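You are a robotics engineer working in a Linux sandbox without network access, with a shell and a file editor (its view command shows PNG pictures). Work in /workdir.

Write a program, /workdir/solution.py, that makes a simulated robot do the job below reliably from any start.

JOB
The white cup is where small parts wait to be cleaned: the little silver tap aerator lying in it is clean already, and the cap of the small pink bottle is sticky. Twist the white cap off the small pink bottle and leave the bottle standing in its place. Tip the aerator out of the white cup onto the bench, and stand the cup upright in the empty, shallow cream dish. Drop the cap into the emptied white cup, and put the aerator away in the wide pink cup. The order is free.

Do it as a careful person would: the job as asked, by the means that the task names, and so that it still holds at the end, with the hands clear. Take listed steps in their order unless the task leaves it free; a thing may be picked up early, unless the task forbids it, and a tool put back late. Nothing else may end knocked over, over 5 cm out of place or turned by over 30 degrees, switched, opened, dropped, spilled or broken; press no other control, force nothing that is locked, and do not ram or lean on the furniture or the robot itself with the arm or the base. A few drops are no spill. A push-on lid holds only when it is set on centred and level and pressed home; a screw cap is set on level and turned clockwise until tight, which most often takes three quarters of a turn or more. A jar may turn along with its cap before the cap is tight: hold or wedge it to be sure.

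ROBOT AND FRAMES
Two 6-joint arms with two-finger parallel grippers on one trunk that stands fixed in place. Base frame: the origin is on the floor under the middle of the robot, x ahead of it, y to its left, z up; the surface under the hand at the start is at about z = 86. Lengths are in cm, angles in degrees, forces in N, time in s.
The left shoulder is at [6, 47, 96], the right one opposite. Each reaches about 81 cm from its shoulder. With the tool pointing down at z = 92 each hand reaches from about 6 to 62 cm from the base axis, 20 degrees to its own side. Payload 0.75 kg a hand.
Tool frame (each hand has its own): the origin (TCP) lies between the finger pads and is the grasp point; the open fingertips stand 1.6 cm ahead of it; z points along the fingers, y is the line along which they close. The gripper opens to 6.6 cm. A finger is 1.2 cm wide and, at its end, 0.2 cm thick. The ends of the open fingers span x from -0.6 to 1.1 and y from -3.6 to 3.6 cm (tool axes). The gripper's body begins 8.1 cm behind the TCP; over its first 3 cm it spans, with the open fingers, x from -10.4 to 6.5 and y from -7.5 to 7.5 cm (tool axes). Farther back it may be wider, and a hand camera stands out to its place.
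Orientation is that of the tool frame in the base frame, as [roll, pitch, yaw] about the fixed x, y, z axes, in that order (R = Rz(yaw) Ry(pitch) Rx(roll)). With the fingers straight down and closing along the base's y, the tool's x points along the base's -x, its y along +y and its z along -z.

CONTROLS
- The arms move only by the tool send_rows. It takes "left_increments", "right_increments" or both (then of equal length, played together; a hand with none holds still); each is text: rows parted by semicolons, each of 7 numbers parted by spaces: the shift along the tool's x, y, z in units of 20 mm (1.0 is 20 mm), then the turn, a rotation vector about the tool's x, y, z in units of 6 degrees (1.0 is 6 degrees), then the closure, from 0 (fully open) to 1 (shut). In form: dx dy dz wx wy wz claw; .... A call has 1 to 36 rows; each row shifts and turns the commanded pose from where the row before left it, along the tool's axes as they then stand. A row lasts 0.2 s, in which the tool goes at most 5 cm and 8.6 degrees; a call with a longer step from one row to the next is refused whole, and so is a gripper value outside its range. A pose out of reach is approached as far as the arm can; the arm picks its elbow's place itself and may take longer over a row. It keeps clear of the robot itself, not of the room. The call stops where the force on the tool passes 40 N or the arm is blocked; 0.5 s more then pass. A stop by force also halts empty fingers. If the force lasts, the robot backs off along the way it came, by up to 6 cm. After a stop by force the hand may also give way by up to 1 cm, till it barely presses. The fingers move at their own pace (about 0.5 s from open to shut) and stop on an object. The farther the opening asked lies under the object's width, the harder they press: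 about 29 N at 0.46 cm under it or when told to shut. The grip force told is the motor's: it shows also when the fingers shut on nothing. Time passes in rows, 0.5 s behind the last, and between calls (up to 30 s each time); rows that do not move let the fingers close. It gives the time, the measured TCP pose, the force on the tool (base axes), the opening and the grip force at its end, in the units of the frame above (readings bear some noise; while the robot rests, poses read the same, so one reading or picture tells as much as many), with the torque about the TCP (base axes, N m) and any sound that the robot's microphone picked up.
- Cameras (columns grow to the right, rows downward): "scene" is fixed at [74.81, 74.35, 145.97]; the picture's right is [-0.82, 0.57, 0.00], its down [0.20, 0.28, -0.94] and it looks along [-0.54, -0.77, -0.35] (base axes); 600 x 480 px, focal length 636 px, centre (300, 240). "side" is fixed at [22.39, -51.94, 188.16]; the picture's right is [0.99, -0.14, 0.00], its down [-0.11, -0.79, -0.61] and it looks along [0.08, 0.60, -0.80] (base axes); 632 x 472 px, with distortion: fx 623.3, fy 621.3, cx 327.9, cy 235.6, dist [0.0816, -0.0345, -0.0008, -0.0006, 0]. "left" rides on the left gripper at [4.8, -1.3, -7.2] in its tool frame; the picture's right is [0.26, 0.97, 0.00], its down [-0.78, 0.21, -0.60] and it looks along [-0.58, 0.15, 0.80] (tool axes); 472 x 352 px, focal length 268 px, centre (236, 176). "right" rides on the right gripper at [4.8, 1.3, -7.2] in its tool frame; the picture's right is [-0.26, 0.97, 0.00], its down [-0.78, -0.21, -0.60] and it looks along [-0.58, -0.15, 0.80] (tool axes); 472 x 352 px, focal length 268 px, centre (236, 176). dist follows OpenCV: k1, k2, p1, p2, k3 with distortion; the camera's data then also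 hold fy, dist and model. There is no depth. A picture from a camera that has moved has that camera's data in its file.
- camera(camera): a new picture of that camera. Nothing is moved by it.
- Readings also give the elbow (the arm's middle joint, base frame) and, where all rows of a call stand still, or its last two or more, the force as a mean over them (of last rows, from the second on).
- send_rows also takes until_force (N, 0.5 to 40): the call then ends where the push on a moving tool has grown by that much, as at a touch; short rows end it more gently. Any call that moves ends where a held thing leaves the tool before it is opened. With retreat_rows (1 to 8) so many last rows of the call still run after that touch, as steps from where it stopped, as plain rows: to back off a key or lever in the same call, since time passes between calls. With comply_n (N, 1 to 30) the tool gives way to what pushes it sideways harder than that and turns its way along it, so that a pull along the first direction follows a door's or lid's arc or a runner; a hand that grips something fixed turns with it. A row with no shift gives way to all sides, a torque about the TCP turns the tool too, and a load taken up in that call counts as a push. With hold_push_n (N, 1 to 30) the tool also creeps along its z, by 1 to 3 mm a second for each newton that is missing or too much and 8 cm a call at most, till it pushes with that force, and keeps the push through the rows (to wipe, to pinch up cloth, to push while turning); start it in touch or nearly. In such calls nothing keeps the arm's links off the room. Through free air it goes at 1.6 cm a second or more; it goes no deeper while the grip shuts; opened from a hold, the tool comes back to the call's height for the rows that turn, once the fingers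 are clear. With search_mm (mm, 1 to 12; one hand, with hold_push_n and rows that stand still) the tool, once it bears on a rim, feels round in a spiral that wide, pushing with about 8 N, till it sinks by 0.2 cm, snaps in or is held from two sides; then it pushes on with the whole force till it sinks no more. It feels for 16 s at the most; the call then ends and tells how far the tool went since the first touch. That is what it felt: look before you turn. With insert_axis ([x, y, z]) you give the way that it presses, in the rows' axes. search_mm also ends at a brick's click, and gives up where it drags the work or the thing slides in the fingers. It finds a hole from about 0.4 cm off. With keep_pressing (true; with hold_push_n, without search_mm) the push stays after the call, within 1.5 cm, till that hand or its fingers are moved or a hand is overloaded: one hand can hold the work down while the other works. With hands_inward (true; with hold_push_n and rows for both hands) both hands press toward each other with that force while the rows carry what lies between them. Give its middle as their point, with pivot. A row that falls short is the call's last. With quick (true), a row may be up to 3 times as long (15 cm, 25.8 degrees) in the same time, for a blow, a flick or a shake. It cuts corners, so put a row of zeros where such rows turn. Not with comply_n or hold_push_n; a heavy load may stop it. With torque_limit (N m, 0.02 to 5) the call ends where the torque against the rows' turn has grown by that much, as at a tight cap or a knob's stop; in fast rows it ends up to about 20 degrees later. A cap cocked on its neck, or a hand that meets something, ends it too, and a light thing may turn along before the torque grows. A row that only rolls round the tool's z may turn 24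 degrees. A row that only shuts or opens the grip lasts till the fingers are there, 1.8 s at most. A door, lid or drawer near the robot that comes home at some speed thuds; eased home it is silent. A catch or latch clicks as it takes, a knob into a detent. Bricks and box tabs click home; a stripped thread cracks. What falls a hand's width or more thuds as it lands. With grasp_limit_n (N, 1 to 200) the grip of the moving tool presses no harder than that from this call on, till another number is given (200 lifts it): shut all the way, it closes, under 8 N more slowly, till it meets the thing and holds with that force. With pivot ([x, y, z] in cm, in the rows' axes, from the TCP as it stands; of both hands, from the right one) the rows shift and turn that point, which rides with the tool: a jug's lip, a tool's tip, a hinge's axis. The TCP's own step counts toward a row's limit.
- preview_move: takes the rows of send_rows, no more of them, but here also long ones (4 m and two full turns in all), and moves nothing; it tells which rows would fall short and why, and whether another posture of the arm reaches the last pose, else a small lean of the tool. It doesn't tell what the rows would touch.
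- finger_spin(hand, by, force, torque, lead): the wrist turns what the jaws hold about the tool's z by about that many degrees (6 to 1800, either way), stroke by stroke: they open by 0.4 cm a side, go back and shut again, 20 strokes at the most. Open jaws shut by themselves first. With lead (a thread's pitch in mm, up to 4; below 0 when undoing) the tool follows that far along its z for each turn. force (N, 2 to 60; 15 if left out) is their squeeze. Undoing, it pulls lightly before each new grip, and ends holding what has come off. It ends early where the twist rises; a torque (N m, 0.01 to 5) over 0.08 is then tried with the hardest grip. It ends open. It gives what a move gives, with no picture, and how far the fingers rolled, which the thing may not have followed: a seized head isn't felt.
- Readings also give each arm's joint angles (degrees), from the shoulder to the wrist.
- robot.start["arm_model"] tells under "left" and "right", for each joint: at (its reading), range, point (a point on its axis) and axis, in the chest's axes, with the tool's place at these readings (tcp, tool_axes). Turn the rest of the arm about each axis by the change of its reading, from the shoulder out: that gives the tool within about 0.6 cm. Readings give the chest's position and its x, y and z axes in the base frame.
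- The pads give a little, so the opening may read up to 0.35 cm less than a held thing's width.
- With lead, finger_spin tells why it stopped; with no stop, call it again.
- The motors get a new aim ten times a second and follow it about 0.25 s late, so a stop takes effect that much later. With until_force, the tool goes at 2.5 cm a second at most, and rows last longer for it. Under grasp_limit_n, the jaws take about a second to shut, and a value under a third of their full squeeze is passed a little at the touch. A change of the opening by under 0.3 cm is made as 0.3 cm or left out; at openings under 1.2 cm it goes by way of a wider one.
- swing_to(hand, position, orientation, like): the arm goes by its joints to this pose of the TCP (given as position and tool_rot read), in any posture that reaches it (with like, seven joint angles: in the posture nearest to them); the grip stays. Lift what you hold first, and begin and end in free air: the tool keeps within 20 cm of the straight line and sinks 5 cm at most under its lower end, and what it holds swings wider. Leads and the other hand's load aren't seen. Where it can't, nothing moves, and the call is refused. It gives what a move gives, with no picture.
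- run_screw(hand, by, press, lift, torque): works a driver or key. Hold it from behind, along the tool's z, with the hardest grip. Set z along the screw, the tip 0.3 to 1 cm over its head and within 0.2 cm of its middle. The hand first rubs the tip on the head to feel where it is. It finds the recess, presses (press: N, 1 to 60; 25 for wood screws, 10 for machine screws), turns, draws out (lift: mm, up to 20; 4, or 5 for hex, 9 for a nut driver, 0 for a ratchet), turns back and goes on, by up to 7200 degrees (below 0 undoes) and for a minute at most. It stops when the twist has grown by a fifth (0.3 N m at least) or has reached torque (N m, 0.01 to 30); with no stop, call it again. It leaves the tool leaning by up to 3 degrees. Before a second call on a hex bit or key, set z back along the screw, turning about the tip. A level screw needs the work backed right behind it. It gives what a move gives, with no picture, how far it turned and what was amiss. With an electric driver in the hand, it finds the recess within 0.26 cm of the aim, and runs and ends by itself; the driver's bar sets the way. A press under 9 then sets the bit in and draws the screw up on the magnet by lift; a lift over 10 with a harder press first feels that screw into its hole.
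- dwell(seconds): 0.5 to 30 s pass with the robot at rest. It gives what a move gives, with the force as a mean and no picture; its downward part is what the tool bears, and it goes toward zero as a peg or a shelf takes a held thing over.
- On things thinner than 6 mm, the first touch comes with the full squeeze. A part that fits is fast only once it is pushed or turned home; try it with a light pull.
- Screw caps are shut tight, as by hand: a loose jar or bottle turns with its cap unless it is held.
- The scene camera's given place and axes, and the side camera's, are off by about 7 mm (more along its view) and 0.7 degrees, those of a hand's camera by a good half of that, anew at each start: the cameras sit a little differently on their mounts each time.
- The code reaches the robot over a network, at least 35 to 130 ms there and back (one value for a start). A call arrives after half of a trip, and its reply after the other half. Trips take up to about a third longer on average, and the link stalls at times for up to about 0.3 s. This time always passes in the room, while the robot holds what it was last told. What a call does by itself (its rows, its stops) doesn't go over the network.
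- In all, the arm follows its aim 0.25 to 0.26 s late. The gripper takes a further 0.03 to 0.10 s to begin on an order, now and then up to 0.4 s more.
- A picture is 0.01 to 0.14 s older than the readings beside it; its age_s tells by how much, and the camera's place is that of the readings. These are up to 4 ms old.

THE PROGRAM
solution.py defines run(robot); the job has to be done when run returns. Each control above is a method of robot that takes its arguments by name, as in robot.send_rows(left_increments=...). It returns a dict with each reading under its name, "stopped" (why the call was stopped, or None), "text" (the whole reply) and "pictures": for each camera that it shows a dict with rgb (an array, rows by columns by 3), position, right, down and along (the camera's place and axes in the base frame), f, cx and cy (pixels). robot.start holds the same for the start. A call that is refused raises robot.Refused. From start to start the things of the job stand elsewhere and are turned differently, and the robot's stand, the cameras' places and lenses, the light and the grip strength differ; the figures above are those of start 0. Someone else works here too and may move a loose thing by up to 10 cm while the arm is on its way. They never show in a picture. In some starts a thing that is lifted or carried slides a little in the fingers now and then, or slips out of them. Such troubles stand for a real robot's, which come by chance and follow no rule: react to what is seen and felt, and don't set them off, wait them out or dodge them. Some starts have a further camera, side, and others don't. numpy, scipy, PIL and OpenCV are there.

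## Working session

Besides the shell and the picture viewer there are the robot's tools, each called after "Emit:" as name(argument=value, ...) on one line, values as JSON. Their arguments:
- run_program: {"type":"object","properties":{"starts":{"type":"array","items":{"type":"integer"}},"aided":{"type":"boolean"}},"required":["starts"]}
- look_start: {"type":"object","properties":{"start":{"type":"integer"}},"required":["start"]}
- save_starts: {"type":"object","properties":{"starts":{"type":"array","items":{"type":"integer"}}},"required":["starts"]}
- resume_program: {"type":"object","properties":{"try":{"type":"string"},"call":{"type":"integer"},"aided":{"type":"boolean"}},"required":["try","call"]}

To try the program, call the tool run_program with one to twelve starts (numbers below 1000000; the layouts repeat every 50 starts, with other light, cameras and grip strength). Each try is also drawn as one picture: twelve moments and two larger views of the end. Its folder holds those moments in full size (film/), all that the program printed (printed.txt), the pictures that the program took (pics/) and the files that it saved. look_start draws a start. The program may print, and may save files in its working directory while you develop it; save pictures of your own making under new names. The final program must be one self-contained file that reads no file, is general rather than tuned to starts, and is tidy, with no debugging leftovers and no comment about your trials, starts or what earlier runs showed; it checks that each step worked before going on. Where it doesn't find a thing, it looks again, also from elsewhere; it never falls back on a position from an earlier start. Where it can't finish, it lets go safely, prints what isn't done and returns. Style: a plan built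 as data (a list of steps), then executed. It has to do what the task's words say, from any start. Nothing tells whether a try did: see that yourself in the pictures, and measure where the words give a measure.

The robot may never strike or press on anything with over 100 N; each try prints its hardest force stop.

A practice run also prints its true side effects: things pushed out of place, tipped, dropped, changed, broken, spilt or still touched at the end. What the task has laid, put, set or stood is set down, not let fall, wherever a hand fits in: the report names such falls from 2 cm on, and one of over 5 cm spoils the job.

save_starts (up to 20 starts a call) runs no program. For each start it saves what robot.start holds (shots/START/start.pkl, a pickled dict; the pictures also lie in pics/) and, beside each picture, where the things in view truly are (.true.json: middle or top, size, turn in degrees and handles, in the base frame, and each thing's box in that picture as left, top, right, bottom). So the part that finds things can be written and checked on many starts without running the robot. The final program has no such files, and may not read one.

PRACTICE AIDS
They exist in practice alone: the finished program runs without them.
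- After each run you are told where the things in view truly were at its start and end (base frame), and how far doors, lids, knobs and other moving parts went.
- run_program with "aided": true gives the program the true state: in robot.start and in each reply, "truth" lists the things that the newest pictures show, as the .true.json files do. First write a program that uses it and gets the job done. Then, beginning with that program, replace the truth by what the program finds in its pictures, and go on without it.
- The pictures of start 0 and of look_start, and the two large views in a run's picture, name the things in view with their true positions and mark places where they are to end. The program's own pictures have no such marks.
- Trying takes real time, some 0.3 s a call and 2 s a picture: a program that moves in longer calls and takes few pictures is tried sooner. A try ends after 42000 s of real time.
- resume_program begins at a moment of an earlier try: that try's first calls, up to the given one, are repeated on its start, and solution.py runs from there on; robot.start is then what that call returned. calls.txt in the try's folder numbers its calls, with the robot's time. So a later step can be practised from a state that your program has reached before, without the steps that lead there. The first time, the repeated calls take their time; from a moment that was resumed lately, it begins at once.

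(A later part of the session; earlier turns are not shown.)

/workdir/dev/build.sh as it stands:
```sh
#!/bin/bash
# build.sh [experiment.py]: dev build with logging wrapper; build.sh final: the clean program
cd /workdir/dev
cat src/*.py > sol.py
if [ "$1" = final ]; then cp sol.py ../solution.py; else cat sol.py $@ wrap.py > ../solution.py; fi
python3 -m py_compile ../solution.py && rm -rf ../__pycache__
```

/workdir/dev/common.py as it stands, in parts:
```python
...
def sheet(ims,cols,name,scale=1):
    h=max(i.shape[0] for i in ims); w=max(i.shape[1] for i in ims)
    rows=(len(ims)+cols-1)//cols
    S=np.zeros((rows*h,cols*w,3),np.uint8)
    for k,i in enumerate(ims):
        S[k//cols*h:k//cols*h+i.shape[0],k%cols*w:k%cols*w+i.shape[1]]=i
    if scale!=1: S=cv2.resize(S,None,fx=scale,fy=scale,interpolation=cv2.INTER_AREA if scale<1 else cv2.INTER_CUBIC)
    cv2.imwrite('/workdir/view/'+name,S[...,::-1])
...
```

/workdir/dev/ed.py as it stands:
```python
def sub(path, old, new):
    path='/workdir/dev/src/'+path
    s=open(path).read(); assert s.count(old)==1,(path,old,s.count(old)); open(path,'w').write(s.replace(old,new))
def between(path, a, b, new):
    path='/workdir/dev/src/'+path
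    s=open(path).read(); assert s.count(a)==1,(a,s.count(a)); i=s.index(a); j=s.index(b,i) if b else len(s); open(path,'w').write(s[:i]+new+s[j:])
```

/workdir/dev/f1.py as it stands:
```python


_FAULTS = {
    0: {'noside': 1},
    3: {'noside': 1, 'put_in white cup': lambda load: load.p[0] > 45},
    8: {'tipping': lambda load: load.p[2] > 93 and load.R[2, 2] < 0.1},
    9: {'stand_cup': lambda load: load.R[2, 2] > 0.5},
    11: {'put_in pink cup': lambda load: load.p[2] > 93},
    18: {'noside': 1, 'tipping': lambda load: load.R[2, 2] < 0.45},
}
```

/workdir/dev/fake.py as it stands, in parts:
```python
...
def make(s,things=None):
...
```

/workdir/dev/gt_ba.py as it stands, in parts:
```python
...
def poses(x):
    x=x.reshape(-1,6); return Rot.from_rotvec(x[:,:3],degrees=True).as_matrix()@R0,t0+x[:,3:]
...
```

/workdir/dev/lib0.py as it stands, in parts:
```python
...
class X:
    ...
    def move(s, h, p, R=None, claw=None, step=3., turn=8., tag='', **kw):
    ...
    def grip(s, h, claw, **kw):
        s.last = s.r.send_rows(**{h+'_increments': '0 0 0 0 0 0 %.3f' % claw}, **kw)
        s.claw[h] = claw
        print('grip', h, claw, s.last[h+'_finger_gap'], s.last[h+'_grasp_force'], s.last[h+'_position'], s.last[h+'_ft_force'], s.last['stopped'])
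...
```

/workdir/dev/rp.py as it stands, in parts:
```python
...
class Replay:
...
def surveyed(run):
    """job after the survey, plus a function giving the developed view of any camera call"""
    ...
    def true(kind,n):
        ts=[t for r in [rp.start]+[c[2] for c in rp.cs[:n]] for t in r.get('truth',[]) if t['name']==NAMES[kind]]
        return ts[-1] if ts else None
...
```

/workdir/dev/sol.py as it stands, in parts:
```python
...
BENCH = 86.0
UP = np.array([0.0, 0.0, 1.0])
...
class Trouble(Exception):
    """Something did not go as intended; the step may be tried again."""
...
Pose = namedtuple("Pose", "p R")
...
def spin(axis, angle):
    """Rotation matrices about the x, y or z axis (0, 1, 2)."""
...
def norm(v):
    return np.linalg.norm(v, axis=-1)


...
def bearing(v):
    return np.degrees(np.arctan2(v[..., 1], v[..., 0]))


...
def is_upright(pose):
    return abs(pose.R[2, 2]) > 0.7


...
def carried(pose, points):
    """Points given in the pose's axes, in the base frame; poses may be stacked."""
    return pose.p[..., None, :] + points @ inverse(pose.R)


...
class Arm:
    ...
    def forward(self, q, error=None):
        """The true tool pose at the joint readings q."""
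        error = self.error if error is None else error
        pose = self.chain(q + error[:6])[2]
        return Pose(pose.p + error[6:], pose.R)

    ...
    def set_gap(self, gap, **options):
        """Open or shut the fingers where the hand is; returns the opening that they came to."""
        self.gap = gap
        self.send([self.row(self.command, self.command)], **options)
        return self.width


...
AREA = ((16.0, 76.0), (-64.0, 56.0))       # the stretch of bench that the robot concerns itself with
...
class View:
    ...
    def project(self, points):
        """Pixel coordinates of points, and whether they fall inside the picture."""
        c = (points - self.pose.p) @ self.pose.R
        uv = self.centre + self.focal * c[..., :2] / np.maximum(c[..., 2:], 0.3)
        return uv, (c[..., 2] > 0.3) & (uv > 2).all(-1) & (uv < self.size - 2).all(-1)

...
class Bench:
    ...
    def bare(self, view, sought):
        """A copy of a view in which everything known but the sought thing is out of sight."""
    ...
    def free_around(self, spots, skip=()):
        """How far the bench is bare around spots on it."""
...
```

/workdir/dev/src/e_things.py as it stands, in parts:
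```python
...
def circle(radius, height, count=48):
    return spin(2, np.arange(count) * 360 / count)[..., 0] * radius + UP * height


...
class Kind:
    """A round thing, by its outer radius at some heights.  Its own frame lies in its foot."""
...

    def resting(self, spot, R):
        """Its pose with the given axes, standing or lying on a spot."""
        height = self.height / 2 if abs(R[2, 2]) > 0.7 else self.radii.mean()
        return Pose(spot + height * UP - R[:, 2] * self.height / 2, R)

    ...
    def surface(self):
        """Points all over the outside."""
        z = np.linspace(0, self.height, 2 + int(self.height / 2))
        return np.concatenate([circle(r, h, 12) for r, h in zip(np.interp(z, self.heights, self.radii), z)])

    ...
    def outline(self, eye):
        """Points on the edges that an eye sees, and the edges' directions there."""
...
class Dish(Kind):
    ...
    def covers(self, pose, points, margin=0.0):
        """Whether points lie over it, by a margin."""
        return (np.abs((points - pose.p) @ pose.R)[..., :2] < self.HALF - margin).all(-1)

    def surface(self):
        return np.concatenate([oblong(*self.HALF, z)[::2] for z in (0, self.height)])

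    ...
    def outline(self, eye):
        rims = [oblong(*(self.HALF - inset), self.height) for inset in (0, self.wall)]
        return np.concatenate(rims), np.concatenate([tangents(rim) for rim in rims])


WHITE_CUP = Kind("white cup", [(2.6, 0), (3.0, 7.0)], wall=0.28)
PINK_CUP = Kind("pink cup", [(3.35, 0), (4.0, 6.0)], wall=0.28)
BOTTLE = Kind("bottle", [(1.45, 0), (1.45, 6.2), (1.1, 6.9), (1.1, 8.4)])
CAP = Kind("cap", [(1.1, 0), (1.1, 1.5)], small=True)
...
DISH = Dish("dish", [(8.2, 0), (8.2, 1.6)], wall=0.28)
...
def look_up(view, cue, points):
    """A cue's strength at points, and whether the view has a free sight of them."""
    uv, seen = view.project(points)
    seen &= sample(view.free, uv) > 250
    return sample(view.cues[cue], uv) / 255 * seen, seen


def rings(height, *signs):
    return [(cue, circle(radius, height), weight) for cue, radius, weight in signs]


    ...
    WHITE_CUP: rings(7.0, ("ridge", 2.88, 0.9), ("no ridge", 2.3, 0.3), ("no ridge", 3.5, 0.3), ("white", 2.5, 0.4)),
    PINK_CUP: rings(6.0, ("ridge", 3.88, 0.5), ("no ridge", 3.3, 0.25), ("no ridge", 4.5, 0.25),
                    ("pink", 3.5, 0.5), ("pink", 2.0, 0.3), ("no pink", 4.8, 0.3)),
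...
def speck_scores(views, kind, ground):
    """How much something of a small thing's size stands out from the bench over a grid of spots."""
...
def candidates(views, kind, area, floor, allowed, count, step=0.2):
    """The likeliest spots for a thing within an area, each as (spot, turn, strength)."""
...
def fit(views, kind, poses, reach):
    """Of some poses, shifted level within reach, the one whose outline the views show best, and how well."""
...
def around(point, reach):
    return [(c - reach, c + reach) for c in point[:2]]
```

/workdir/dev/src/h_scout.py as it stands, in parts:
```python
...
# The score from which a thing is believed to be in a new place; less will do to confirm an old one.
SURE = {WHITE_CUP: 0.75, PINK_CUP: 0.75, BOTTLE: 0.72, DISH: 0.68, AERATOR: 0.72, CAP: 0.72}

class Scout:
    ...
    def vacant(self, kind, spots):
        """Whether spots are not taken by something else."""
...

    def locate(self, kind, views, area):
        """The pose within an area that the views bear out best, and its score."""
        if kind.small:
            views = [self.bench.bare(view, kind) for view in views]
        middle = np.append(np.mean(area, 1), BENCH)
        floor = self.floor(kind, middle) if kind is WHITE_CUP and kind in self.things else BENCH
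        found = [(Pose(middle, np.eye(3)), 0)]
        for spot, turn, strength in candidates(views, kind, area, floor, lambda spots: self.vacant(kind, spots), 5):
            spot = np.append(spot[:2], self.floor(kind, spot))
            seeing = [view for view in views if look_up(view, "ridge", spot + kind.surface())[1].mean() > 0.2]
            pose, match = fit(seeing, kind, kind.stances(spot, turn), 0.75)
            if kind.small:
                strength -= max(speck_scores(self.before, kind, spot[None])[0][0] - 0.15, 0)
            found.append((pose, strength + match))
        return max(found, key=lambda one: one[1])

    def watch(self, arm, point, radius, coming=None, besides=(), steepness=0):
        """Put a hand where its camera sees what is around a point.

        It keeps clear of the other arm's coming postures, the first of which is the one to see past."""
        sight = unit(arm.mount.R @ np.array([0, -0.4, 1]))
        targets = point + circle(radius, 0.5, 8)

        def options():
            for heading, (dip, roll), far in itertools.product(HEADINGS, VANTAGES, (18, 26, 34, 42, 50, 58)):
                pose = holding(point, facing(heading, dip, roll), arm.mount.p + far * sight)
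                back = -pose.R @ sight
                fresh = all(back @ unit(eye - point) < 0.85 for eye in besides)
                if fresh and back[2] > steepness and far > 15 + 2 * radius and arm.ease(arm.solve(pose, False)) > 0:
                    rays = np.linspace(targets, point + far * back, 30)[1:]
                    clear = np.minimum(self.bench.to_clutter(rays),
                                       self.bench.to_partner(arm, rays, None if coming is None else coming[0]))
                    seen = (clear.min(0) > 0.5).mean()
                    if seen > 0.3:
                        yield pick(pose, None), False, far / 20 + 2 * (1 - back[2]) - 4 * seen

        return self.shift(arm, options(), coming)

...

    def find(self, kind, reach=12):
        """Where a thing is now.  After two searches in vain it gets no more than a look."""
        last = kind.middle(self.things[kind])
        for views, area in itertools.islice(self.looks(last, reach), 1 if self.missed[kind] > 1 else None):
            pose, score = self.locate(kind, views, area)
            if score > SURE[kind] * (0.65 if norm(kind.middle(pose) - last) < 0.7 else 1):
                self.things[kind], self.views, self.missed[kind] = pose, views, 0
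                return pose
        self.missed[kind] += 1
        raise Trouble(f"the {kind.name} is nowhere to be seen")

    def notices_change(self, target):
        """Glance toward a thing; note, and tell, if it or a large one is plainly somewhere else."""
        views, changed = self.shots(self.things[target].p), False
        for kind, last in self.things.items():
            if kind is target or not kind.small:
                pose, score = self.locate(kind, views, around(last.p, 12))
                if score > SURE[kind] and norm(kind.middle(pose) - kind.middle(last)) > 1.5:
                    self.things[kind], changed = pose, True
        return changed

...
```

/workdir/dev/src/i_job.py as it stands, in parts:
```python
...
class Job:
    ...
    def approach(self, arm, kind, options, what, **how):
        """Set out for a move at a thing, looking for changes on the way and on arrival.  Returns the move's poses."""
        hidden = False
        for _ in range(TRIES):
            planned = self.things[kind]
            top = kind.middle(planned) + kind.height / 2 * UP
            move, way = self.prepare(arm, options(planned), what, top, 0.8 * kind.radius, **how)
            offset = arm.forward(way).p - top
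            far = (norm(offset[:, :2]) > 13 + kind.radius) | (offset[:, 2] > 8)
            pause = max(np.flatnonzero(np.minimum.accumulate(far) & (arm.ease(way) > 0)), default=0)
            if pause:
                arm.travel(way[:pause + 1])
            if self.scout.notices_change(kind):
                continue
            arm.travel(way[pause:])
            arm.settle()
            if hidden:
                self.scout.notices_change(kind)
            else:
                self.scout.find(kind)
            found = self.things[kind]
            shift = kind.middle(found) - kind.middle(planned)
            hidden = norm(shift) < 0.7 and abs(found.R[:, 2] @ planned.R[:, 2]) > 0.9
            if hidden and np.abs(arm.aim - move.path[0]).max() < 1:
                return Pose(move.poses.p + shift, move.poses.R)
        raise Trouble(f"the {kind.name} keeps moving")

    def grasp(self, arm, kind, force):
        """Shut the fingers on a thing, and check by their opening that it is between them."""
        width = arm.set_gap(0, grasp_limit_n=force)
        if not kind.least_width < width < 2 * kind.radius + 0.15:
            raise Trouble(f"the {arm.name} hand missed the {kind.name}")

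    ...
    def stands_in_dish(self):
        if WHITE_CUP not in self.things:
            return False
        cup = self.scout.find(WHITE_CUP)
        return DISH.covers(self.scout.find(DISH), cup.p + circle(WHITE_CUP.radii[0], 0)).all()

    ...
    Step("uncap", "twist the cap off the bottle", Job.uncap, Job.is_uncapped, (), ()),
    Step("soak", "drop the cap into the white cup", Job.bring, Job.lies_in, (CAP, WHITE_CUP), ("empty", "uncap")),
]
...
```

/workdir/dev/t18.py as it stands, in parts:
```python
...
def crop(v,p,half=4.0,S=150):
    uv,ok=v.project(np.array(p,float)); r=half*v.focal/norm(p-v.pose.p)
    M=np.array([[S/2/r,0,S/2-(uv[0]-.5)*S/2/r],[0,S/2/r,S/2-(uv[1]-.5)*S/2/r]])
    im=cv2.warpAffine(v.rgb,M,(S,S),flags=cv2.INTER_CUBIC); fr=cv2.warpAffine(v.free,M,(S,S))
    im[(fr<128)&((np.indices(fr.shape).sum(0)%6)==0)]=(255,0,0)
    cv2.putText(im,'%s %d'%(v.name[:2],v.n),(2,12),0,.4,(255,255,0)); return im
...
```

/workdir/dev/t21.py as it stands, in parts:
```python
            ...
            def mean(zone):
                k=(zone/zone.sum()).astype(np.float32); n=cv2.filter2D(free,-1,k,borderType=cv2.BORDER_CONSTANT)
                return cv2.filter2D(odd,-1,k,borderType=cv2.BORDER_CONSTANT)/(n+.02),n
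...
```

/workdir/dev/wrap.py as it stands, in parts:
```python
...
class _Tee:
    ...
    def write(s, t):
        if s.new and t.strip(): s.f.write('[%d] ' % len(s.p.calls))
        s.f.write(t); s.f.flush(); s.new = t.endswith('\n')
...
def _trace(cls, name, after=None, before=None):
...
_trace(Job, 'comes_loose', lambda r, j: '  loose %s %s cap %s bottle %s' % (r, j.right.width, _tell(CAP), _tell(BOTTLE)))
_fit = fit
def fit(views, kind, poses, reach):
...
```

View /workdir/view/a.png

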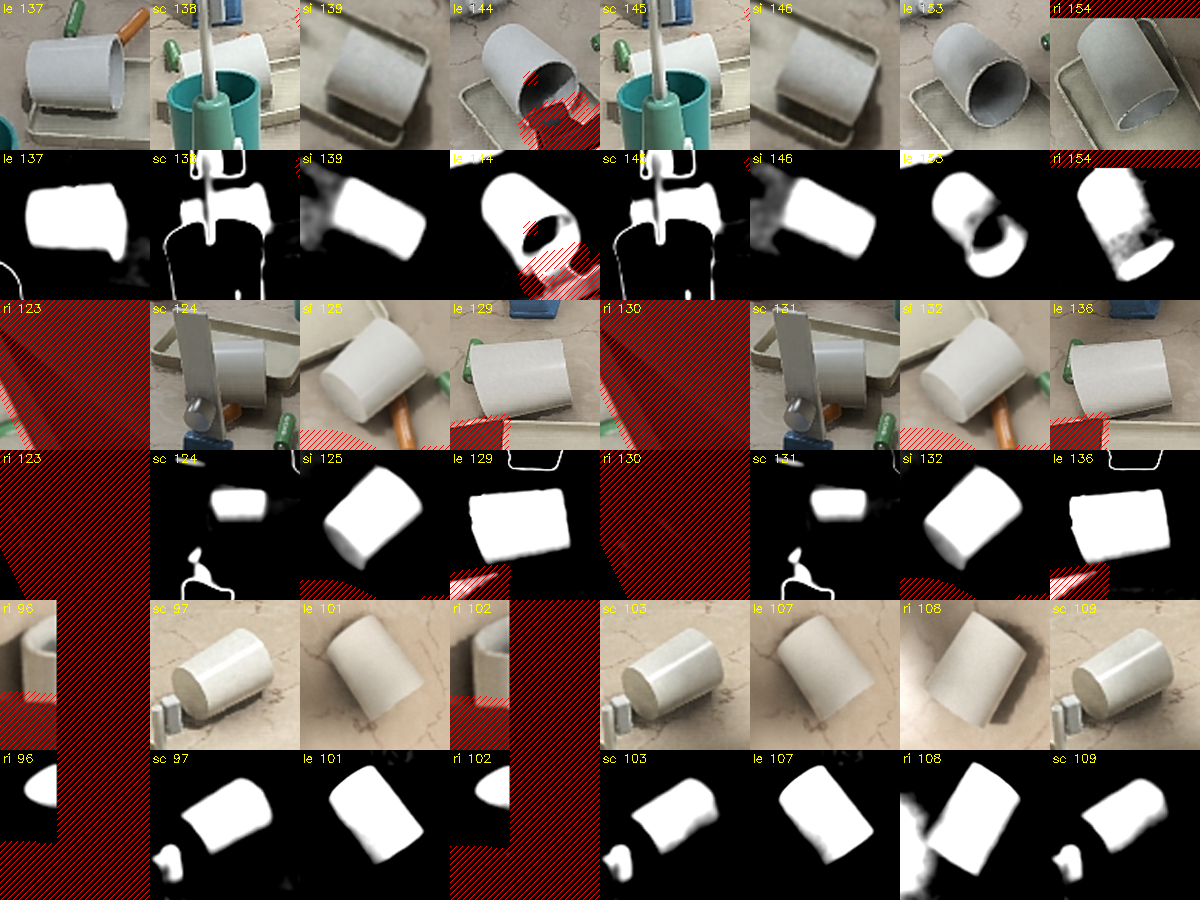

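```bash
cd /workdir/dev; cat > /tmp/e2.py <<'EOF'
import sys; sys.path.insert(0,'/workdir/dev')
from ed import *
sub('e_things.py','''WHITE_CUP = Kind("white cup", [(2.6, 0), (3.0, 7.0)], wall=0.28)
''','''class Toppled(Kind):
    """A cup on its side."""

    def stances(self, spot, turn):
        return [self.resting(spot, spin(2, heading) @ spin(1, 87)) for heading in range(0, 360, 8)]


WHITE_CUP, TOPPLED_CUP = (form("white cup", [(2.6, 0), (3.0, 7.0)], wall=0.28) for form in (Kind, Toppled))
''')
sub('e_things.py','''    PINK_CUP: rings(6.0''','''    TOPPLED_CUP: rings(3.4, ("white", 0.8, 0.3), ("white", 2.1, 0.3), ("no white", 5.8, 0.4)),
    PINK_CUP: rings(6.0''')
between('h_scout.py','    def locate(','    def watch(','''    def locate(self, kind, views, area, form=None):
        """The pose within an area that the views bear out best, and its score.  Its form may be an unusual one."""
        form = form or kind
        if kind.small:
            views = [self.bench.bare(view, kind) for view in views]
        middle = np.append(np.mean(area, 1), BENCH)
        floor = self.floor(kind, middle) if kind is WHITE_CUP and kind in self.things else BENCH
        found = [(Pose(middle, np.eye(3)), 0)]
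        for spot, turn, strength in candidates(views, form, area, floor, lambda spots: self.vacant(kind, spots), 5):
            spot = np.append(spot[:2], self.floor(kind, spot))
            seeing = [view for view in views if look_up(view, "ridge", spot + kind.surface())[1].mean() > 0.2]
            pose, match = fit(seeing, kind, form.stances(spot, turn), 0.75 if form is kind else 1.5)
            if kind.small:
                strength -= max(speck_scores(self.before, kind, spot[None])[0][0] - 0.15, 0)
            found.append((pose, strength + match))
        return max(found, key=lambda one: one[1])

''')
EOF
python3 /tmp/e2.py; cat > t43.py <<'EOF'
from rp import *
import time
from t18 import crop
ims=[]
for run,first in(('014_start58',136),('014_start59',110),('014_start68',87)):
    job,view=surveyed(run); S=job.scout
    G=[g for g in job.groups if g[0]>first and g[0]<160][:3]
    t=job.true(WHITE_CUP,G[2][-1]); c=np.array(t['centre']); V=[]
    for g in G:
        V+=[view(n) for n in g]; t0=time.time()
        area=around(c+[3,-4,0],16)
        pose,s=S.locate(WHITE_CUP,V,area,TOPPLED_CUP); t1=time.time()-t0
        back=fit(V,WHITE_CUP,[WHITE_CUP.resting(WHITE_CUP.middle(pose)-2.8*UP,spin(2,180+d)@pose.R) for d in(-8,0,8)],1)[1]
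        print(run,len(V),'%.2f'%s,'match %.2f back %.2f'%(fit(V,WHITE_CUP,[pose],.1)[1],back),WHITE_CUP.middle(pose)-c,'head',bearing(pose.R[:,2]).round(),t['yaw'],'upright %.2f'%S.locate(WHITE_CUP,V,area)[1],'%.1fs'%t1)
    for v in V[:8]:
        w=copy.copy(v); w.rgb=v.rgb.copy()
        for u in v.project(carried(pose,WHITE_CUP.outline((v.pose.p-pose.p)@pose.R)[0]))[0]: cv2.circle(w.rgb,tuple(map(int,u)),1,(0,0,255),-1)
        ims.append(crop(w,c,7,150))
    # false positives: cup elsewhere
    job.things[WHITE_CUP]=pose
    V=S.eyes.survey; p,s=S.locate(WHITE_CUP,V,AREA,TOPPLED_CUP); print('  survey (upright cup present)',p.p,s)
    V=[S.bench.bare(v,None) for v in V]
    for x,y in((50,20),(55,-35),(40,-45),(60,0)):
        p,s=S.locate(WHITE_CUP,S.eyes.survey,around(np.array([x,y]),12),TOPPLED_CUP); print('   ',p.p,round(s,2))
sheet(ims,8,'a.png')
EOF
python3 t43.py
```

```text
014_start58 3 1.26 match 0.40 back 0.32 [ 0.06 -0.21  0.  ] head -168.0 -84.0 upright 0.33 0.9s
014_start58 6 1.25 match 0.43 back 0.31 [ 0.04 -0.21  0.  ] head -168.0 -84.0 upright 0.43 1.7s
014_start58 10 1.20 match 0.45 back 0.31 [ 0.1  -0.21  0.  ] head -168.0 -84.0 upright 0.43 2.9s
  survey (upright cup present) [74.41 40.17 88.62] 0.9109529140310982
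    [60.01 33.38 88.62] 0.86
    [ 57.23 -39.8   88.62] 0.88
    [ 43.28 -58.34  88.62] 0.77
    [68.17 -0.76 88.62] 0.22
014_start59 3 1.16 match 0.29 back 0.24 [-0.55  1.1   0.  ] head 24.0 105.0 upright 0.33 0.8s
014_start59 7 1.27 match 0.40 back 0.26 [-0.11  0.41  0.  ] head 16.0 105.0 upright 0.32 2.0s
014_start59 11 1.29 match 0.43 back 0.26 [-0.15  0.4   0.  ] head 16.0 105.0 upright 0.28 3.2s
  survey (upright cup present) [73.61 40.86 88.62] 0.8947315400014433
    [52.34 32.42 88.62] 0.81
    [ 57.13 -39.31  88.62] 0.79
    [ 43.21 -56.87  88.62] 0.6
    [55.09 -2.18 88.62] 0.23
014_start68 2 1.43 match 0.50 back 0.33 [0.4  0.05 0.1 ] head -168.0 -76.0 upright 0.46 0.5s
014_start68 5 1.44 match 0.52 back 0.28 [0.4  0.01 0.1 ] head -168.0 -76.0 upright 0.49 1.2s
014_start68 8 1.44 match 0.52 back 0.30 [0.4  0.05 0.1 ] head -168.0 -76.0 upright 0.47 2.0s
  survey (upright cup present) [ 74.64 -15.71  88.62] 0.9328208558675721
    [51.42 16.3  88.62] 0.12
    [ 57.79 -30.09  88.62] 0.81
    [ 43.52 -47.07  88.62] 0.79
    [ 73.3  -16.25  88.62] 0.75
```

View /workdir/view/a.png

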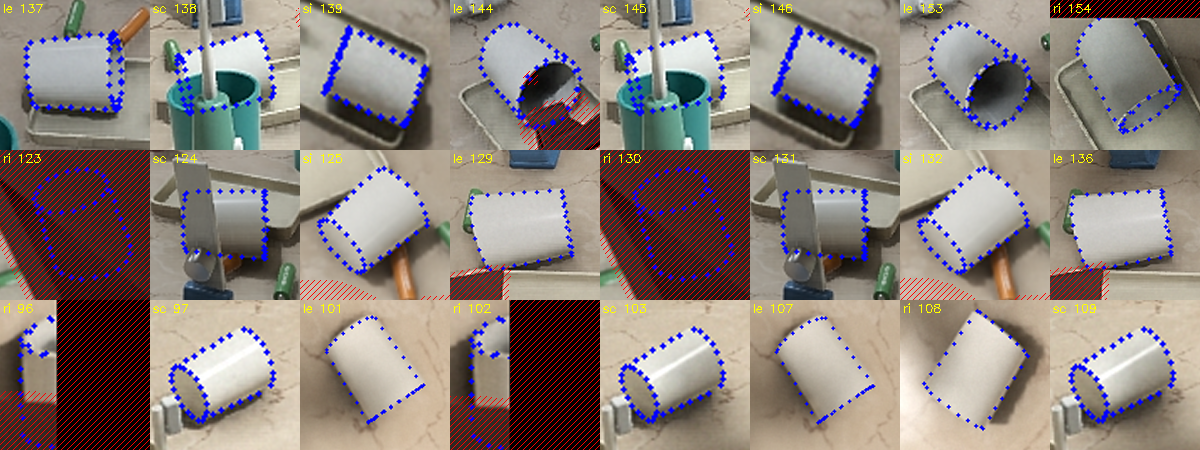

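```bash
cd /workdir/dev; cat > /tmp/e3.py <<'EOF'
import sys; sys.path.insert(0,'/workdir/dev')
from ed import *
between('h_scout.py','    def find(self','    def notices_change','''    def find(self, kind, reach=12):
        """Where a thing is now.  After two searches in vain it gets no more than a look."""
        last = self.things[kind]
        looks = self.looks(kind.middle(last), reach)
        for views, area in itertools.islice(looks, 1 if self.missed[kind] > 1 else None):
            for form in (kind, TOPPLED_CUP) if kind is WHITE_CUP else (kind,):
                pose, score = self.locate(kind, views, area, form)
                if score > SURE[form] * (0.65 if kind.lies_alike(pose, last) else 1):
                    self.things[kind], self.views, self.missed[kind] = pose, views, 0
                    return pose
        self.missed[kind] += 1
        raise Trouble(f"the {kind.name} is nowhere to be seen")

''')
sub('h_scout.py','SURE = {WHITE_CUP: 0.75, ','SURE = {WHITE_CUP: 0.75, TOPPLED_CUP: 1.1, ')
sub('e_things.py','''    def resting(self''','''    def lies_alike(self, a, b):
        """Whether two poses of it are as good as the same."""
        aligned = a.R[:, 2] @ b.R[:, 2]
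        return norm(self.middle(a) - self.middle(b)) < 0.7 and (abs(aligned) if self.small else aligned) > 0.9

    def resting(self''')
between('i_job.py','''            if hidden:
''','    def grasp(','''            if confirmed:                  # already, and from here the hand may hide it
                self.scout.notices_change(kind)
            else:
                self.scout.find(kind)
            confirmed = kind.lies_alike(self.things[kind], planned)
            if confirmed and np.abs(arm.aim - move.path[0]).max() < 1:
                return Pose(move.poses.p + kind.middle(self.things[kind]) - kind.middle(planned), move.poses.R)
        raise Trouble(f"the {kind.name} keeps moving")

''')
sub('i_job.py','        hidden = False\n','        confirmed = False\n')
sub('i_job.py','''        return DISH.covers(self.scout.find(DISH), cup.p + circle(WHITE_CUP.radii[0], 0)).all()''','''        return is_upright(cup) and DISH.covers(self.scout.find(DISH), cup.p + circle(WHITE_CUP.radii[0], 0)).all()''')
sub('i_job.py','(CAP, WHITE_CUP), ("empty", "uncap"))','(CAP, WHITE_CUP), ("stand", "uncap"))')
EOF
python3 /tmp/e3.py; cat fake.py t10.py
```

```text
"""kinematic stand-in: plans on the known layouts without the simulator"""
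from off import *
import time
class FakeRobot:
    class Refused(Exception): pass
    def __init__(s,start):
        s.start=start; s.r=dict(start); s.r.pop('pictures'); s.arms={}; s.n=0; s.rows=0
    def set(s,name,q):
        a=s.arms[name]; p=a.chain(q)[2]; s.r=dict(s.r)
        s.r[name+'_joint angles']=np.insert(q,2,0); s.r[name+'_position']=p.p; s.r[name+'_tool_rot']=Rotation.from_matrix(p.R).as_euler('xyz',degrees=True); s.r['stopped']=None
        return s.r
    def dwell(s,**k): s.r['stopped']=None; return s.r
    def swing_to(s,hand,**k): return s.set(hand,s.arms[hand].aim)
    def send_rows(s,**k):
        s.n+=1
        for n,a in s.arms.items():
            if n+'_increments' in k:
                s.rows+=k[n+'_increments'].count(';')+1
                s.set(n,a.aim); s.r[n+'_finger_gap']=max(a.gap,s.blocked(a))
        return s.r
    def blocked(s,a): return 0
def heights():
    if not os.path.exists('heights.pkl'):
        start,arms,cal=pickle.load(open('/tmp/cal3.pkl','rb'))
        views=[cal.views[2+13*a+k] for a in (0,1) for k in [0,2,3,4,7,8,9,11]]
        for v in views: v.cues['foreign']=cv2.dilate(v.cues['foreign'],np.ones((5,5)))
        T=truth(3); pickle.dump(clutter_heights(views,26,things_of(T)),open('heights.pkl','wb'))
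    return pickle.load(open('heights.pkl','rb'))
NAMES={WHITE_CUP:'rinsing cup',PINK_CUP:'mixing cup',BOTTLE:'mini rose water bottle',DISH:'trinket dish'}
def things_of(T): return {k:Pose(np.array(T[n]['centre'][:2]+[86.]),spin(2,T[n]['yaw'] if k is DISH else 0)) for k,n in NAMES.items()}
def make(s,things=None):
    start,T=load(s); fr=FakeRobot(start); job=Job(fr); fr.arms={a.name:a for a in job.arms}
    for a in job.arms:
        sg=np.sign(a.shoulder[1]); R=np.array([[.26*sg,.97,0],[-.78,.21*sg,-.6],[-.58,.15*sg,.8]]).T
        a.mount=Pose(np.array([4.8,-1.3*sg,-7.2]),rot(rotvec(R)))
    things=things or things_of(T); b=things_of(T)[BOTTLE].p
    H=ndimage.shift(heights(),((b[0]-40)/CELL,(b[1]+5)/CELL),order=0,mode='nearest')
    job.bench=Bench(job.arms,H,b[0]-14,things); job.things=things
    job.scout=Scout.__new__(Scout); job.scout.arms=job.arms; job.scout.things=things; job.scout.shots=lambda p:[]; job.scout.notices_change=lambda k:False; job.scout.bench=job.bench; job.scout.find=lambda kind,*a,**k:things[kind]
    return job,fr
from fake import *
import io,contextlib
import sol; sol.fit=lambda v,k,p,r:(p[0],1); sol.print=lambda *a:0
for s in map(int,sys.argv[1:]):
    job,fr=make(s); L,R=job.arms; t=time.time(); out=[]
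    def grasp(arm,kind,force): fr.blocked=lambda a:{WHITE_CUP:5.5,BOTTLE:2.9,AERATOR:2.4,CAP:2.2}[kind] if a.gap==0 else 0; arm.set_gap(0)
    job.grasp=grasp; job.comes_loose=lambda:True
    plan=job.bench.plan
    def p(arm,o,what,**k):
        r=plan(arm,o,what,**k); e=r[0].poses.p[-1]
        out.append('%s:%s %.1f'%(arm.name[0],what.split()[0],r[0].room)+(' z%.1f'%(e[2]-1.6*-r[0].poses.R[-1][2,2]) if 'reach' in what else ' %s'%e[:2].round() if what[:3] in('tip','set') else ' n%d bend %.0f lean %.0f'%(len(r[0].path),r[0].path[:,2].min()+arm.rise[0]-arm.rise[1],np.degrees(np.arccos(-r[0].poses.R[-1][2,2]))) if 'turn' in what else '')); return r
    job.bench.plan=p
    try:
        job.tip_out(); job.stand_cup(); job.scout.eyes=types.SimpleNamespace(shoot=lambda n:0); out.append('peek %s'%[any(job.scout.watch(a,job.things[c].p+c.height*UP,1,steepness=st) for a in (R,L)) for c,st in ((WHITE_CUP,.975),(PINK_CUP,.975))]); job.bring(AERATOR,PINK_CUP); job.uncap(); job.bring(CAP,WHITE_CUP); job.bench.park(L,R)
    except Trouble as e: out.append('TROUBLE %s'%e)
    print(s,'; '.join(out),'| time',round(time.time()-t),fr.n,fr.rows,flush=True)
```

```bash
cd /workdir/dev; cat > t44.py <<'EOF'
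# lying cup: planning with the stand-in
from fake import *
import sol; sol.fit=lambda v,k,p,r:(p[0],1)
rng=np.random.default_rng(int(sys.argv[1]))
for s in map(int,sys.argv[2:]):
  for rep in range(2):
    job,fr=make(s); L,R=job.arms; t=time.time(); out=[]
    while 1:
        spot=np.array([rng.uniform(30,55),rng.uniform(-40,0),86])
        if job.bench.free_around(spot[None],skip=[WHITE_CUP])[0]>5: break
    h=rng.uniform(-180,180)
    job.things[WHITE_CUP]=WHITE_CUP.resting(spot,spin(2,h)@spin(1,87))
    def grasp(arm,kind,force): fr.blocked=lambda a:{WHITE_CUP:5.5}[kind] if a.gap==0 else 0; arm.set_gap(0)
    job.grasp=grasp
    plan=job.bench.plan
    def p(arm,o,what,**k):
        r=plan(arm,o,what,**k); up=(arm.forward(r[1]).R@arm.grip.R)[:,2,2].min() if arm.held else 1
        out.append('%s %.1f q%s up %.2f'%(what.split()[0],r[0].room,r[0].path[-1].round(),up)); return r
    job.bench.plan=p
    try: (job.tip_out if rep else job.stand_cup)()
    except Trouble as e: out.append('TROUBLE %s'%e)
    print(s,spot[:2].round(),round(h),'; '.join(out),'| time',round(time.time()-t),flush=True)
EOF
python3 t44.py 1 0 1 2 3 4 5 & python3 t44.py 2 6 7 8 9 10 11; wait
```

```text
6 [ 37. -28.] 113 take 3.0 q[ 43.  13. 109. -20.  66. -60.] up 1.00; stand 1.5 q[ 40.  37.  90.  86. -45. -60.] up 0.05 | time 1
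0 [ 38. -23.] 118 take 3.0 q[ 47.  19. 100. -19.  69. -62.] up 1.00; stand 1.9 q[ 54.  34.  96.  85. -49. -56.] up 0.05 | time 1
6 [ 32. -16.] 82 take 1.9 q[ 62.  25.  92. -25.  76.  -7.] up 1.00; tip 1.6 q[ 49.  15. 120.  93. -38. 105.] up 0.05 | time 4
7 [ 35. -38.] -81 take 3.0 q[  3.   0. 127.  23.  57.  71.] up 1.00; stand 1.5 q[ 44.  41.  81.  92. -48. -66.] up 0.05 | time 1
0 [ 31. -10.] 14 take 2.1 q[47. 31. 80. 19. 80. 26.] up 1.00; tip 1.6 q[ 63.  15. 120.  89. -33. 104.] up 0.05 | time 5
1 [ 38. -22.] -132 take 2.4 q[ 31.   6. 119.  23.  41. 149.] up 1.00; stand 1.8 q[ 52.  32. 100.  89. -55. -54.] up 0.05 | time 1
7 [ 46. -18.] -126 take 2.4 q[ 29.  23.  94.  21.  51. 146.] up 1.00; tip 1.6 q[ 54.  21. 110. 101. -42. 100.] up 0.05 | time 5
8 [ 40. -33.] -55 take 3.0 q[ 12.  15. 107.  19.  67.  59.] up 1.00; stand 1.8 q[ 36.  21. 119.  45. -35. -29.] up 0.05 | time 1
1 [ 40. -32.] -86 take 2.4 q[ 13.   4. 122.  26.  44.  79.] up 1.00; tip 1.6 q[   5.   11.  128. -107.  -55. -113.] up 0.05 | time 4
2 [42. -1.] 166 take 1.1 q[ 56.  30.  86. -17.  31. -91.] up 1.00; stand 1.7 q[ 46.  30. 103.  67. -37. -47.] up 0.05 | time 1
8 [ 47. -36.] -142 take 3.0 q[ 11.  10. 114.  13.  40. 144.] up 1.00; tip 1.5 q[ 28.   9. 131.  88. -37. 111.] up 0.05 | time 4
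9 [35. -5.] 65 TROUBLE the right hand has no room to take the white cup | time 0
2 [ 37. -34.] 169 take 3.0 q[  32.   -4.  132.  -20.   40. -122.] up 1.00; tip 1.6 q[ 50.   5. 135.  87. -39. 114.] up 0.05 | time 4
3 [ 43. -35.] 44 take 2.4 q[ 26.  24.  92. -15.  79. -12.] up 1.00; stand 1.9 q[ 49.  30. 103.  79. -45. -51.] up 0.05 | time 1
9 [ 40. -19.] 34 take 1.2 q[35. 37. 70. 10. 92. -3.] up 1.00; tip 1.6 q[  -4.   18.  116. -114.  -62. -111.] up 0.05 | time 4
10 [ 47. -26.] 8 take 1.7 q[24. 41. 62.  5. 95. 15.] up 1.00; stand 1.6 q[ 34.  35.  93.  58. -26. -46.] up 0.05 | time 1
3 [ 43. -22.] -158 take 2.4 q[  41.   14.  108.  -22.   44. -149.] up 1.00; tip 1.6 q[   4.   18.  116. -110.  -57. -108.] up 0.05 | time 4
4 [46. -6.] 33 TROUBLE the right hand has no room to take the white cup | time 0
10 [ 35. -36.] -166 take 2.4 q[  30.   -9.  138.  -24.   37. -148.] up 1.00; tip 1.6 q[  -4.   18.  116. -114.  -62. -111.] up 0.05 | time 4
11 [ 40. -32.] -118 take 3.0 q[ 15.   3. 124.  21.  42. 119.] up 1.00; stand 1.9 q[ 46.  22. 119.  45. -35. -29.] up 0.05 | time 1
4 [37. -6.] 3 take 1.4 q[39. 36. 76. 37. 72. 16.] up 1.00; tip 1.6 q[  29.   34.   87. -116.  -58.  -92.] up 0.05 | time 4
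5 [34. -7.] 66 take 0.8 q[ 69.  49.  56. -36. 100.  14.] up 1.00; stand 1.8 q[ 48.  33.  97.  72. -37. -51.] up 0.05 | time 1
11 [ 35. -16.] -139 take 2.4 q[  54.    9.  116.  -21.   41. -154.] up 1.00; tip 1.6 q[   5.   11.  128. -107.  -55. -113.] up 0.05 | time 5
5 [32. -6.] 130 take 1.0 q[ 73.  23. 104. -57.  47.  -9.] up 1.00; tip 1.6 q[  30.   30.   94. -121.  -70. -104.] up 0.05 | time 5
```

```bash
cd /workdir/dev; python3 - <<'EOF'
s=open('wrap.py').read()
a=s.index('_fit = fit'); b=s.index('PLAN[:]')
s=s[:a]+'''_detail = floor_detail
def floor_detail(view, cup, pose):
    r = _detail(view, cup, pose); print('  look_into %s %.3f' % (cup.name, r))
    return r
_trace(Scout, 'step_aside', lambda r, s, arm, p: '  step_aside %s %s' % (arm.name, r))
'''+s[b:]
open('wrap.py','w').write(s)
EOF
./build.sh f1.py
```

```text
(no output)
```

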